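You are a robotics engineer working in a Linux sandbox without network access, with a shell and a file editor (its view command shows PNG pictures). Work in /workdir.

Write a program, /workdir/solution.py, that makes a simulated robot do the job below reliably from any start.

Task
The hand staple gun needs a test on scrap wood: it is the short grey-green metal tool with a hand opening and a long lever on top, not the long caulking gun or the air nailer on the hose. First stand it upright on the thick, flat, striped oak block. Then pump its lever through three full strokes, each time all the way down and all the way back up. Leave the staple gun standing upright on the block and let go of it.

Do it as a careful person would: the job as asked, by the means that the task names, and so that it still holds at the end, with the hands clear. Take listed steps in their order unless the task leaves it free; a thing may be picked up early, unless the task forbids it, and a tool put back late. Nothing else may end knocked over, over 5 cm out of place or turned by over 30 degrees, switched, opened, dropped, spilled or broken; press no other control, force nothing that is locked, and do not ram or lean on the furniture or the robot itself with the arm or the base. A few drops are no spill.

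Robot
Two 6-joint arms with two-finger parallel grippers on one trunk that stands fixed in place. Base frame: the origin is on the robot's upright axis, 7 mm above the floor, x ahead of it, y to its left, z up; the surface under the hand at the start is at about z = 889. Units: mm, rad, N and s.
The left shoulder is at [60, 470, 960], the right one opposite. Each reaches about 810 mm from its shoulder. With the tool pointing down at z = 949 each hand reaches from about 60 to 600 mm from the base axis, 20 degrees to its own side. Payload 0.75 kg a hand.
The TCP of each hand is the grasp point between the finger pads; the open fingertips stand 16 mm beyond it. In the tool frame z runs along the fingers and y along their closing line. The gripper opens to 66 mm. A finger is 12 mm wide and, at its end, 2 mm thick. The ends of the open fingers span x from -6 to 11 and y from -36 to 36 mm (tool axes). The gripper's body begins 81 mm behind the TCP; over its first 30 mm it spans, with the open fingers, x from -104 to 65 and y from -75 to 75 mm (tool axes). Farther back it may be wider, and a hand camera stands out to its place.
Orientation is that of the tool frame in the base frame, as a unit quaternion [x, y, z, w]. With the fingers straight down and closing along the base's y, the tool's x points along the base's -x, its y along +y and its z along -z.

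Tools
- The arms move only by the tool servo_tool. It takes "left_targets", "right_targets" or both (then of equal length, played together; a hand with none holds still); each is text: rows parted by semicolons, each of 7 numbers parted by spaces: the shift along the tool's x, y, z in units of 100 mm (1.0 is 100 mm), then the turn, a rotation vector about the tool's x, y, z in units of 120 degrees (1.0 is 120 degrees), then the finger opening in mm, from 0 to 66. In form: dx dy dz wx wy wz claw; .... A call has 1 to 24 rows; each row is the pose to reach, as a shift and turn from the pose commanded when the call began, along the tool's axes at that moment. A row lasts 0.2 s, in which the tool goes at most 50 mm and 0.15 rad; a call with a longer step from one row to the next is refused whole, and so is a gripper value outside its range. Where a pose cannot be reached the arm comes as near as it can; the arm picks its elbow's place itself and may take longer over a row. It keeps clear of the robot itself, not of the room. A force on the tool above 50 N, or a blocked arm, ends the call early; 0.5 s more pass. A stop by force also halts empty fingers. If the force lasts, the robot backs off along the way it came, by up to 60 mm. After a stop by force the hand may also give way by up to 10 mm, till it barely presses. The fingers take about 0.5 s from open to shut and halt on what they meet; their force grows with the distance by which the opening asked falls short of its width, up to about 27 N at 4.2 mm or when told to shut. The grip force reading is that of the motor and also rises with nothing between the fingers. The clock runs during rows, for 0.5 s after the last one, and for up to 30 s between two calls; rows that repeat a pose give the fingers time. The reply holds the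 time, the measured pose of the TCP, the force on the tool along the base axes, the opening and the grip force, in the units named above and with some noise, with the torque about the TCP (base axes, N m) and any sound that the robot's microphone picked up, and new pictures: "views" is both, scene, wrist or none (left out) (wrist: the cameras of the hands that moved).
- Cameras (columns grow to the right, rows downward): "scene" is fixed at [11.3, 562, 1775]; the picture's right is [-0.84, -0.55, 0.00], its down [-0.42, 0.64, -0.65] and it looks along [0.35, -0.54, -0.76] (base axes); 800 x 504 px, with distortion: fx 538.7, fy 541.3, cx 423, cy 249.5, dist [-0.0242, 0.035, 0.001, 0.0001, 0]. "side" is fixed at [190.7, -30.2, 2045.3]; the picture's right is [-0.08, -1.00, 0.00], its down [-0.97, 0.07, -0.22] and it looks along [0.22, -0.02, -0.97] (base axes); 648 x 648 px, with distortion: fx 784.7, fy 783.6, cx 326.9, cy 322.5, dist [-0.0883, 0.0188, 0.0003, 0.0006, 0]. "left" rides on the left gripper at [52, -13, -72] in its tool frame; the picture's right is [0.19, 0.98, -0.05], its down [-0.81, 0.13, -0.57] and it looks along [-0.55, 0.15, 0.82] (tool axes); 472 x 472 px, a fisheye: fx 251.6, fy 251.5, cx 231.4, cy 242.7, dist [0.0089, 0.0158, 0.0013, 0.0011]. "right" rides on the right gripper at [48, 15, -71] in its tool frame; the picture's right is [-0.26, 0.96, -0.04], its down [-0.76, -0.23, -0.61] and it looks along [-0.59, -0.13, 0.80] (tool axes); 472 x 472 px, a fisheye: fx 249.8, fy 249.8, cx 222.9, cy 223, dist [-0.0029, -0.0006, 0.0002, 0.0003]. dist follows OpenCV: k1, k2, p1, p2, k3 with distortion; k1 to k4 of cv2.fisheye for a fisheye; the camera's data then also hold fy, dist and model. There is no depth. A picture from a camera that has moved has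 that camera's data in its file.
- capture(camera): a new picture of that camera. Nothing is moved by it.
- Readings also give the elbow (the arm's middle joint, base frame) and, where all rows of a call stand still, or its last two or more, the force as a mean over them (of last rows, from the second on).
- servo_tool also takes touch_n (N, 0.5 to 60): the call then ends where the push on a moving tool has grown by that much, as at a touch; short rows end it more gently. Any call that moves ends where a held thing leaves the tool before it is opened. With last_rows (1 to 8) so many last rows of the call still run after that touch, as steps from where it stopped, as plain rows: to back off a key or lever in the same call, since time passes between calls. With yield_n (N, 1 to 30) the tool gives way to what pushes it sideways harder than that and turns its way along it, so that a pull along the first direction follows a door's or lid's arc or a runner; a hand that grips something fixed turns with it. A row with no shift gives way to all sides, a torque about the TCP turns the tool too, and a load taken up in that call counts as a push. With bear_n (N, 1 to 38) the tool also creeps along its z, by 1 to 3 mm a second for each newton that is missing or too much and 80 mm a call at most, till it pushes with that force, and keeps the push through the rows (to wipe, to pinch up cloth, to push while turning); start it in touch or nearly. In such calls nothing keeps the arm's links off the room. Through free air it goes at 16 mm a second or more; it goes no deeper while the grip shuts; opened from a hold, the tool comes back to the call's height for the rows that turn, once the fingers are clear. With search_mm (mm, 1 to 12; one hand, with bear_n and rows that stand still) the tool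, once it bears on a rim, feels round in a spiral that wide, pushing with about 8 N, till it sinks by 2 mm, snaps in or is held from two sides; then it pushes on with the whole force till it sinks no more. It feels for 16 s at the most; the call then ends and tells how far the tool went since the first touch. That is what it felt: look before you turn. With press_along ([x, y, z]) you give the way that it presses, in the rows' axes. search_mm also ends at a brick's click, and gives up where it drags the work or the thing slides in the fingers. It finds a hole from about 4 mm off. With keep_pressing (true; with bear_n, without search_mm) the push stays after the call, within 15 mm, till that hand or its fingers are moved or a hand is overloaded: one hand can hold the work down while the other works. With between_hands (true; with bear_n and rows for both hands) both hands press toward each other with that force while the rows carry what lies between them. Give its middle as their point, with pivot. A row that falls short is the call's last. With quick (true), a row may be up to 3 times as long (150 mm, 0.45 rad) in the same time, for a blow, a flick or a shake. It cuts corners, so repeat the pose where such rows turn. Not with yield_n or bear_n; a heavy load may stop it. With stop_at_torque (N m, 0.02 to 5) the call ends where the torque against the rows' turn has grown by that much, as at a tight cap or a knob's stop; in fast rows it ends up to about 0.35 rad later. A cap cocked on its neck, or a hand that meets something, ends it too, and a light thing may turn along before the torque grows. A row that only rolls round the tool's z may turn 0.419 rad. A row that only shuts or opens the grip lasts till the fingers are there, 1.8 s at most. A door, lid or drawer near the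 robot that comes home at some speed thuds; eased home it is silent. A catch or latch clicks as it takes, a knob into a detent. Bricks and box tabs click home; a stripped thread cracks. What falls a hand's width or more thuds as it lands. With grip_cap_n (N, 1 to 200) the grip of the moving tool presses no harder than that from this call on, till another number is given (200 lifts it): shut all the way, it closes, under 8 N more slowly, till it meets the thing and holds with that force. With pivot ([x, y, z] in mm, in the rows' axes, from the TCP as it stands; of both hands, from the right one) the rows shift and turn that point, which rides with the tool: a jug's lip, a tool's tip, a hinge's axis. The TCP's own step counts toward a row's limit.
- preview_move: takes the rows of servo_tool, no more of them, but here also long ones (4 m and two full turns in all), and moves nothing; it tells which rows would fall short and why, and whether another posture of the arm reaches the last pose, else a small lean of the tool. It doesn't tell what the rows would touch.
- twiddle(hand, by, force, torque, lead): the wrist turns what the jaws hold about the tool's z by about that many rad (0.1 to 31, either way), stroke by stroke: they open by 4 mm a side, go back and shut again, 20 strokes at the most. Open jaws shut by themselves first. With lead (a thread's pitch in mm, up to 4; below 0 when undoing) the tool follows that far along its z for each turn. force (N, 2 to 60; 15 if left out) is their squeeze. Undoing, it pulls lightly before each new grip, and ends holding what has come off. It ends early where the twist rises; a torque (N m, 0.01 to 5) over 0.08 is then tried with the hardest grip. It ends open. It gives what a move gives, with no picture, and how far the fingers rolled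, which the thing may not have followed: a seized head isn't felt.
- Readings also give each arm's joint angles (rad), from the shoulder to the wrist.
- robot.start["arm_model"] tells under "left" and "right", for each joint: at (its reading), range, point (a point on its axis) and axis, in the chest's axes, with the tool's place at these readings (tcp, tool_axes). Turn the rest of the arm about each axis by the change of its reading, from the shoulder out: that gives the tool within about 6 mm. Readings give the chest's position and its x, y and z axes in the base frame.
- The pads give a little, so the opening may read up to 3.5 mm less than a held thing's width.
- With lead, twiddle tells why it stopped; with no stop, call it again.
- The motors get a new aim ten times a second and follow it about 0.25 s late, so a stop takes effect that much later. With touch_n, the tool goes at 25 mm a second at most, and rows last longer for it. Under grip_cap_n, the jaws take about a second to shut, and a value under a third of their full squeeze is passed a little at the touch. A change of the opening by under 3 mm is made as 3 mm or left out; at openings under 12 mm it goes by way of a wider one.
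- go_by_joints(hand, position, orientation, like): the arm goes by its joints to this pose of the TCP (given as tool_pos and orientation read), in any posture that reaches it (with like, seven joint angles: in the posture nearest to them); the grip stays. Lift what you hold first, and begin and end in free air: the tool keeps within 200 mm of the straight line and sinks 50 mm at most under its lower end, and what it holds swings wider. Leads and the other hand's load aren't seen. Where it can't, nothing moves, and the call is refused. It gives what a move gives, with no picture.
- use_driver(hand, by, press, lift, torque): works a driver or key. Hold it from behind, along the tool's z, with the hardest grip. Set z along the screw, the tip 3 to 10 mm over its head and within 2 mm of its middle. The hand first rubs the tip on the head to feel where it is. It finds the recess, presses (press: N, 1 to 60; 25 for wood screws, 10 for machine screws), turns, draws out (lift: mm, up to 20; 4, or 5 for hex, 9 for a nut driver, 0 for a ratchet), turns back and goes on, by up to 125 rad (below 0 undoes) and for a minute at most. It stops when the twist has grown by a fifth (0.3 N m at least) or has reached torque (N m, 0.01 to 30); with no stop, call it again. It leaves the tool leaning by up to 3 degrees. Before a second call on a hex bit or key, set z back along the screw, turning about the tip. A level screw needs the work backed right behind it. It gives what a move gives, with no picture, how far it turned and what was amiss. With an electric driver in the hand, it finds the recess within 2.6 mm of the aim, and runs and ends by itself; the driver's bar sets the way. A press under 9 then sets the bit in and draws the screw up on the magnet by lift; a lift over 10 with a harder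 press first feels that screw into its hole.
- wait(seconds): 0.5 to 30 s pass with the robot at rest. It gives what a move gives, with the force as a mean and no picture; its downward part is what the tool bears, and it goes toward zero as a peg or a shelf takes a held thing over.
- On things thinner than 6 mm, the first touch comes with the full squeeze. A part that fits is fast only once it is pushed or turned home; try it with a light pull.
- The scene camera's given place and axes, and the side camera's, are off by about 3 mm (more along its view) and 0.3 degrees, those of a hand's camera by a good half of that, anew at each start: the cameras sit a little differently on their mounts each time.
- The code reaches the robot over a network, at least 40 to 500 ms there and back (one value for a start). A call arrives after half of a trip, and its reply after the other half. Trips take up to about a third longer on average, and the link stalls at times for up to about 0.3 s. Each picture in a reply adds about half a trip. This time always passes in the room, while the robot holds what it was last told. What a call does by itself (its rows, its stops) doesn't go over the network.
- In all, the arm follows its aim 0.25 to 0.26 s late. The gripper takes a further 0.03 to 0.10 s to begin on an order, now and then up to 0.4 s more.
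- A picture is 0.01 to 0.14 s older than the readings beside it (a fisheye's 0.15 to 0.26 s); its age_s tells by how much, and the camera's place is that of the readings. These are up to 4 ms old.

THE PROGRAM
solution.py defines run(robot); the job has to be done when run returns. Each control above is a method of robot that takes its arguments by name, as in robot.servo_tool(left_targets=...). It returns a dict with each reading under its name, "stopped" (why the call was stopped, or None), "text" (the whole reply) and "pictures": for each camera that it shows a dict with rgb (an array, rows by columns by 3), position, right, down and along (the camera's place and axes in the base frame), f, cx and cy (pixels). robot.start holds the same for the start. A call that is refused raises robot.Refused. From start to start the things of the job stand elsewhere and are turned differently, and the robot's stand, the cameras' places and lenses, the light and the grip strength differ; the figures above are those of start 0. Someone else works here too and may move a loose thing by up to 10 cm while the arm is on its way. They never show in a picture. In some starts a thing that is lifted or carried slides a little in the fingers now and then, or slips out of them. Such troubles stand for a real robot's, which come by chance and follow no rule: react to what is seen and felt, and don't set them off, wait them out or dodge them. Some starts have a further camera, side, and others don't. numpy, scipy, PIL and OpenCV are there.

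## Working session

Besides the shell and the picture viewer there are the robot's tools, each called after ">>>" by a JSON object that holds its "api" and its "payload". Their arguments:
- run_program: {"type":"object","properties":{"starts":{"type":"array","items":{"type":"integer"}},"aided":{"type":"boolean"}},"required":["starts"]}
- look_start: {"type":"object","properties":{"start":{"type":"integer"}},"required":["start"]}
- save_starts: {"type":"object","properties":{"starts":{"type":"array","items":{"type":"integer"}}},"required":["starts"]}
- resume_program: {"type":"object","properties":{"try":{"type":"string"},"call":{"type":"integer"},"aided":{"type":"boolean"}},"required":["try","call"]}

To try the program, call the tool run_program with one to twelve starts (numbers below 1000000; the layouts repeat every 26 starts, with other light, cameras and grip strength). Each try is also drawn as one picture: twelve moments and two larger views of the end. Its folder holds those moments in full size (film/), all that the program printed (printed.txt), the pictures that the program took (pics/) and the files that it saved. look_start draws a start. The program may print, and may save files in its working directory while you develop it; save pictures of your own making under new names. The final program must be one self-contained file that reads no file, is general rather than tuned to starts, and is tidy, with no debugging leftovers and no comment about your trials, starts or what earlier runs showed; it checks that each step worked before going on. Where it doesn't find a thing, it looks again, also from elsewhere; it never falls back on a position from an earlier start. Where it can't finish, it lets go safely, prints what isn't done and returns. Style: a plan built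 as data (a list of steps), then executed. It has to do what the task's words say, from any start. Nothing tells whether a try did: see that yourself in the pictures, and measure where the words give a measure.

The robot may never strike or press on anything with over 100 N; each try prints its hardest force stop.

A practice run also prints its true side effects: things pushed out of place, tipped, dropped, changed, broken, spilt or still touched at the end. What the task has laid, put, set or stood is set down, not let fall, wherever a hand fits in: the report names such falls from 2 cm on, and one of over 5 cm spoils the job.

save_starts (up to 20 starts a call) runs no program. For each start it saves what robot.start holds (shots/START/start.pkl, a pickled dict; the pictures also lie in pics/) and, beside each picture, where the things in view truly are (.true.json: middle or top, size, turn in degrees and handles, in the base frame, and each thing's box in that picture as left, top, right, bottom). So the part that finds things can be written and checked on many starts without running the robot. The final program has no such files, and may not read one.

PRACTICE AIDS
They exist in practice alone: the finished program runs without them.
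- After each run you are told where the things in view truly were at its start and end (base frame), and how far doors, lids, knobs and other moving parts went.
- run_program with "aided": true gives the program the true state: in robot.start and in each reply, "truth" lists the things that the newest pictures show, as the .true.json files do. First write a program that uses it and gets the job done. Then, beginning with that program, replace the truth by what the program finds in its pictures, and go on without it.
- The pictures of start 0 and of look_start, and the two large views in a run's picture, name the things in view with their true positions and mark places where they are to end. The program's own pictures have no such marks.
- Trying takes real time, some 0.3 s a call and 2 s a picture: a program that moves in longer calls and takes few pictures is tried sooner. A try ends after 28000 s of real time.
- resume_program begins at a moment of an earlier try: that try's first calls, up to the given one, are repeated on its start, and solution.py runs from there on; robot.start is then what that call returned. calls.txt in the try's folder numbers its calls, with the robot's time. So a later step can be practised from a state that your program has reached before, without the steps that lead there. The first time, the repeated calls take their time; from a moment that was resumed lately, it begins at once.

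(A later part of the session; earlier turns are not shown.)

View /tmp/setbacks.png

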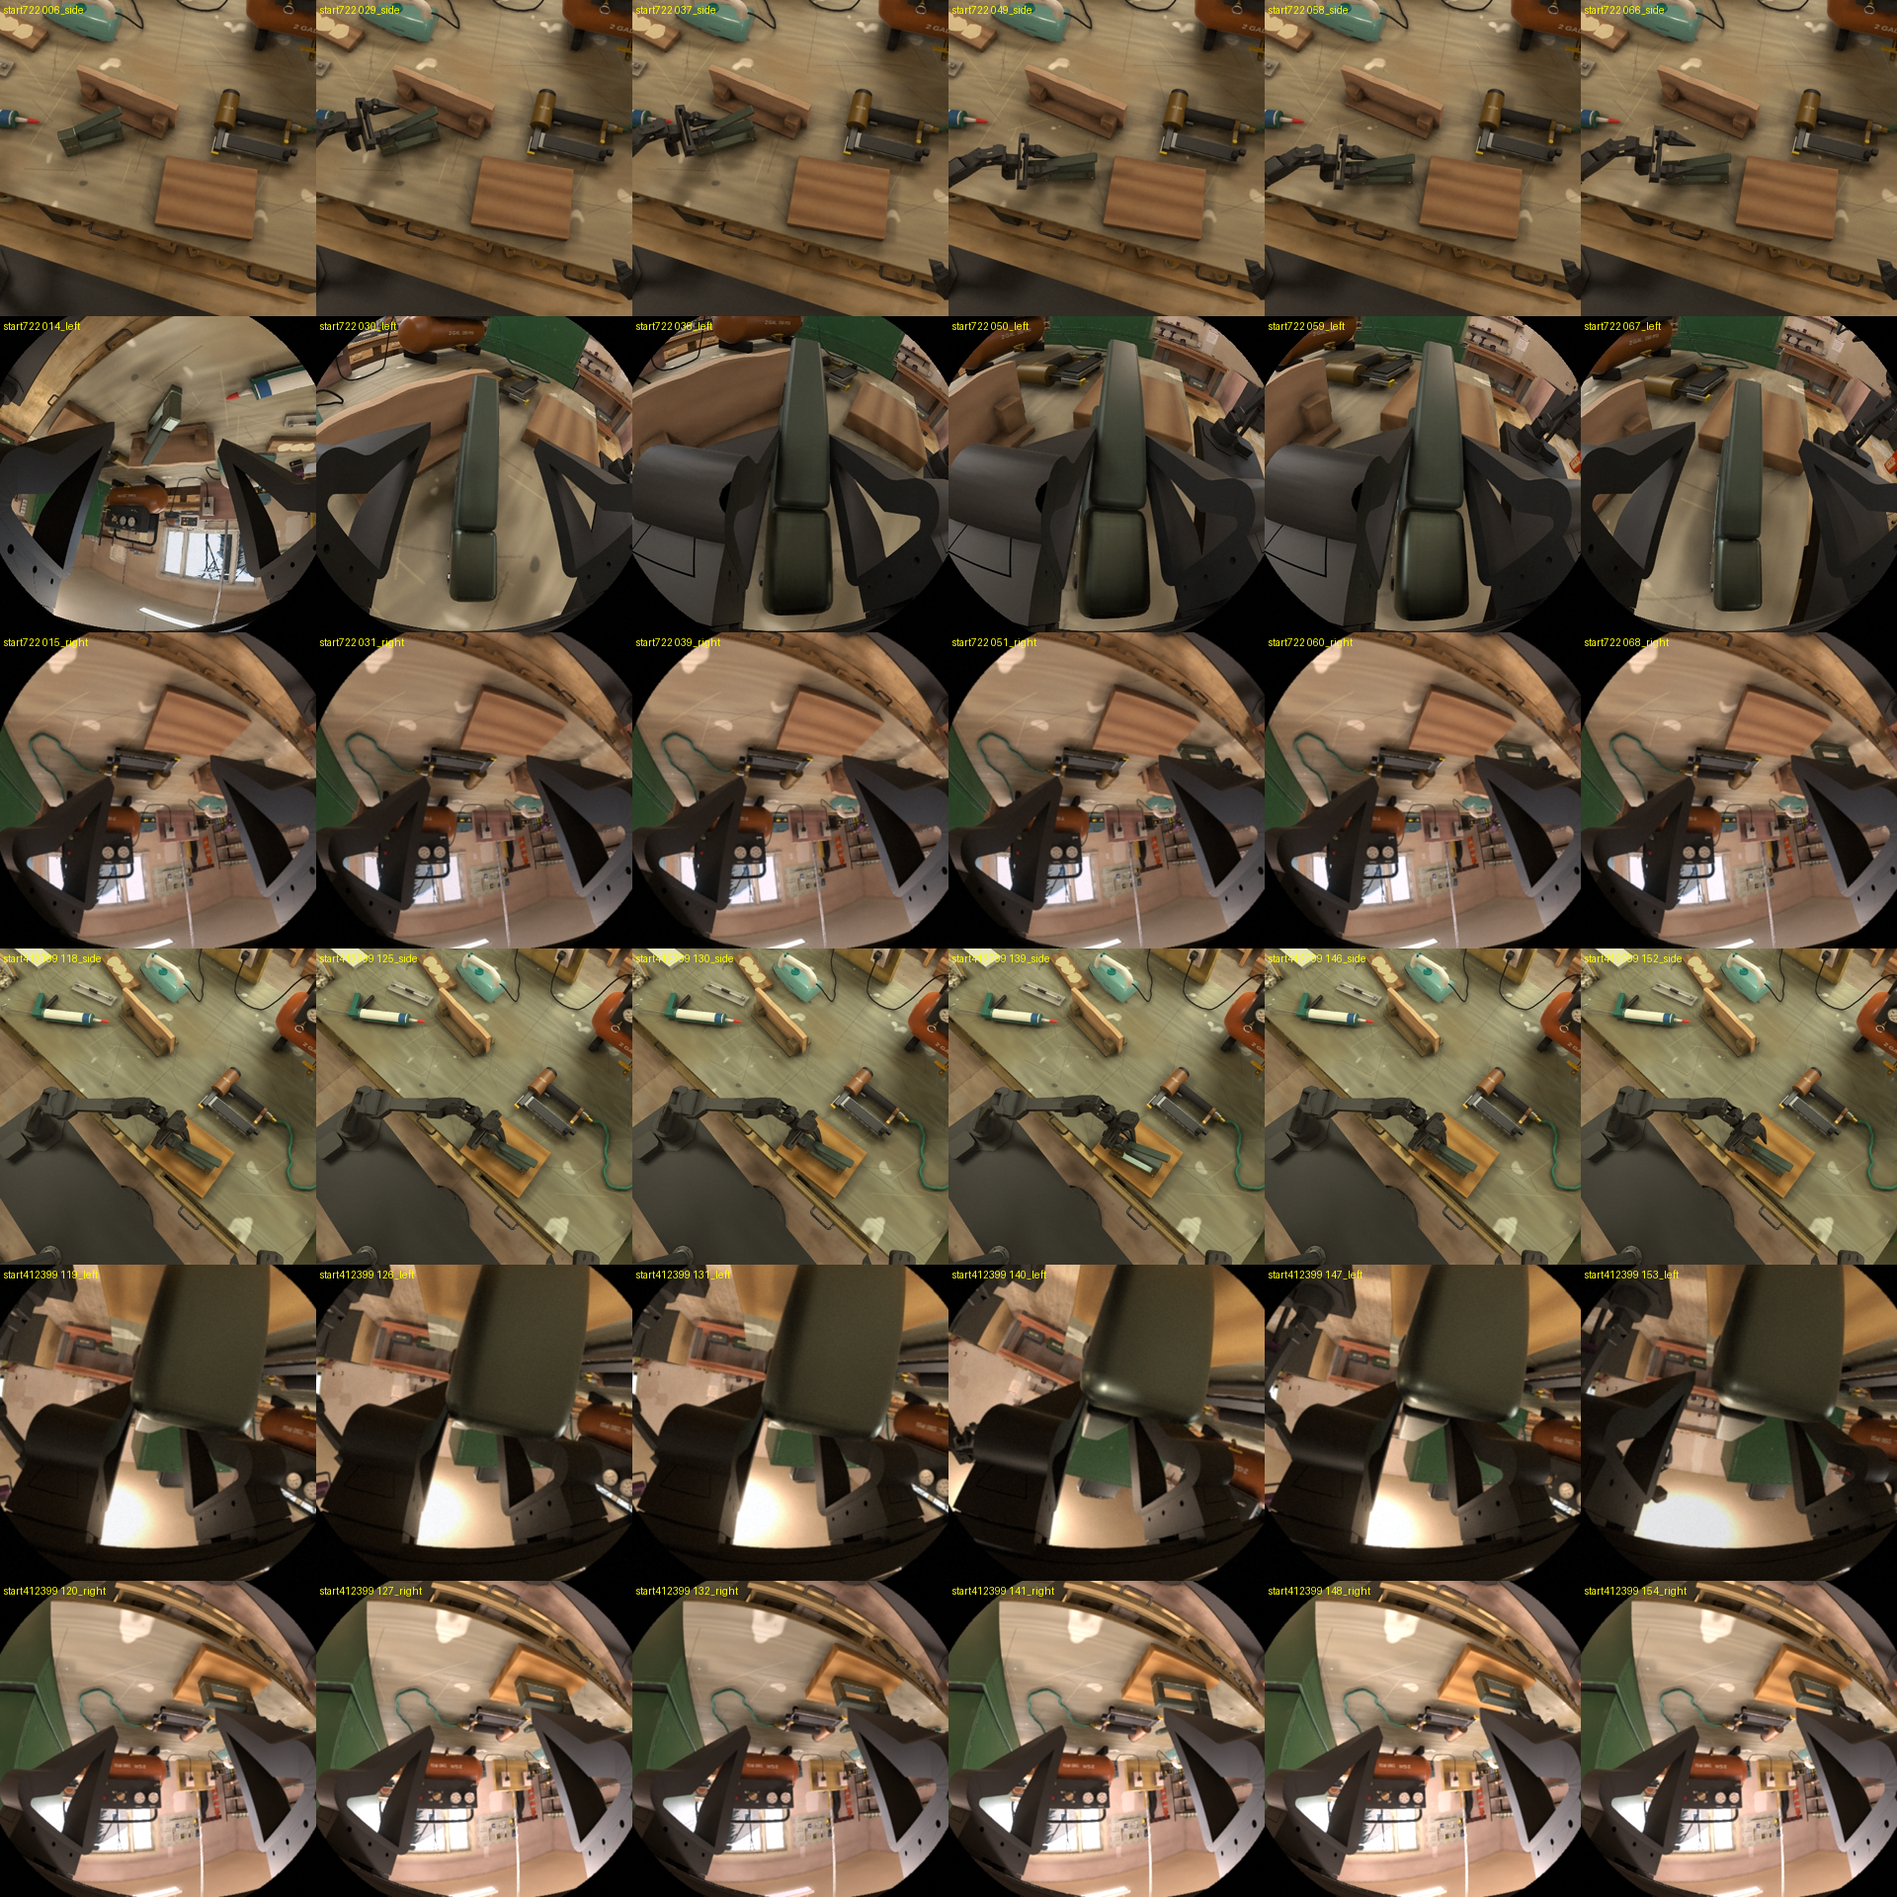

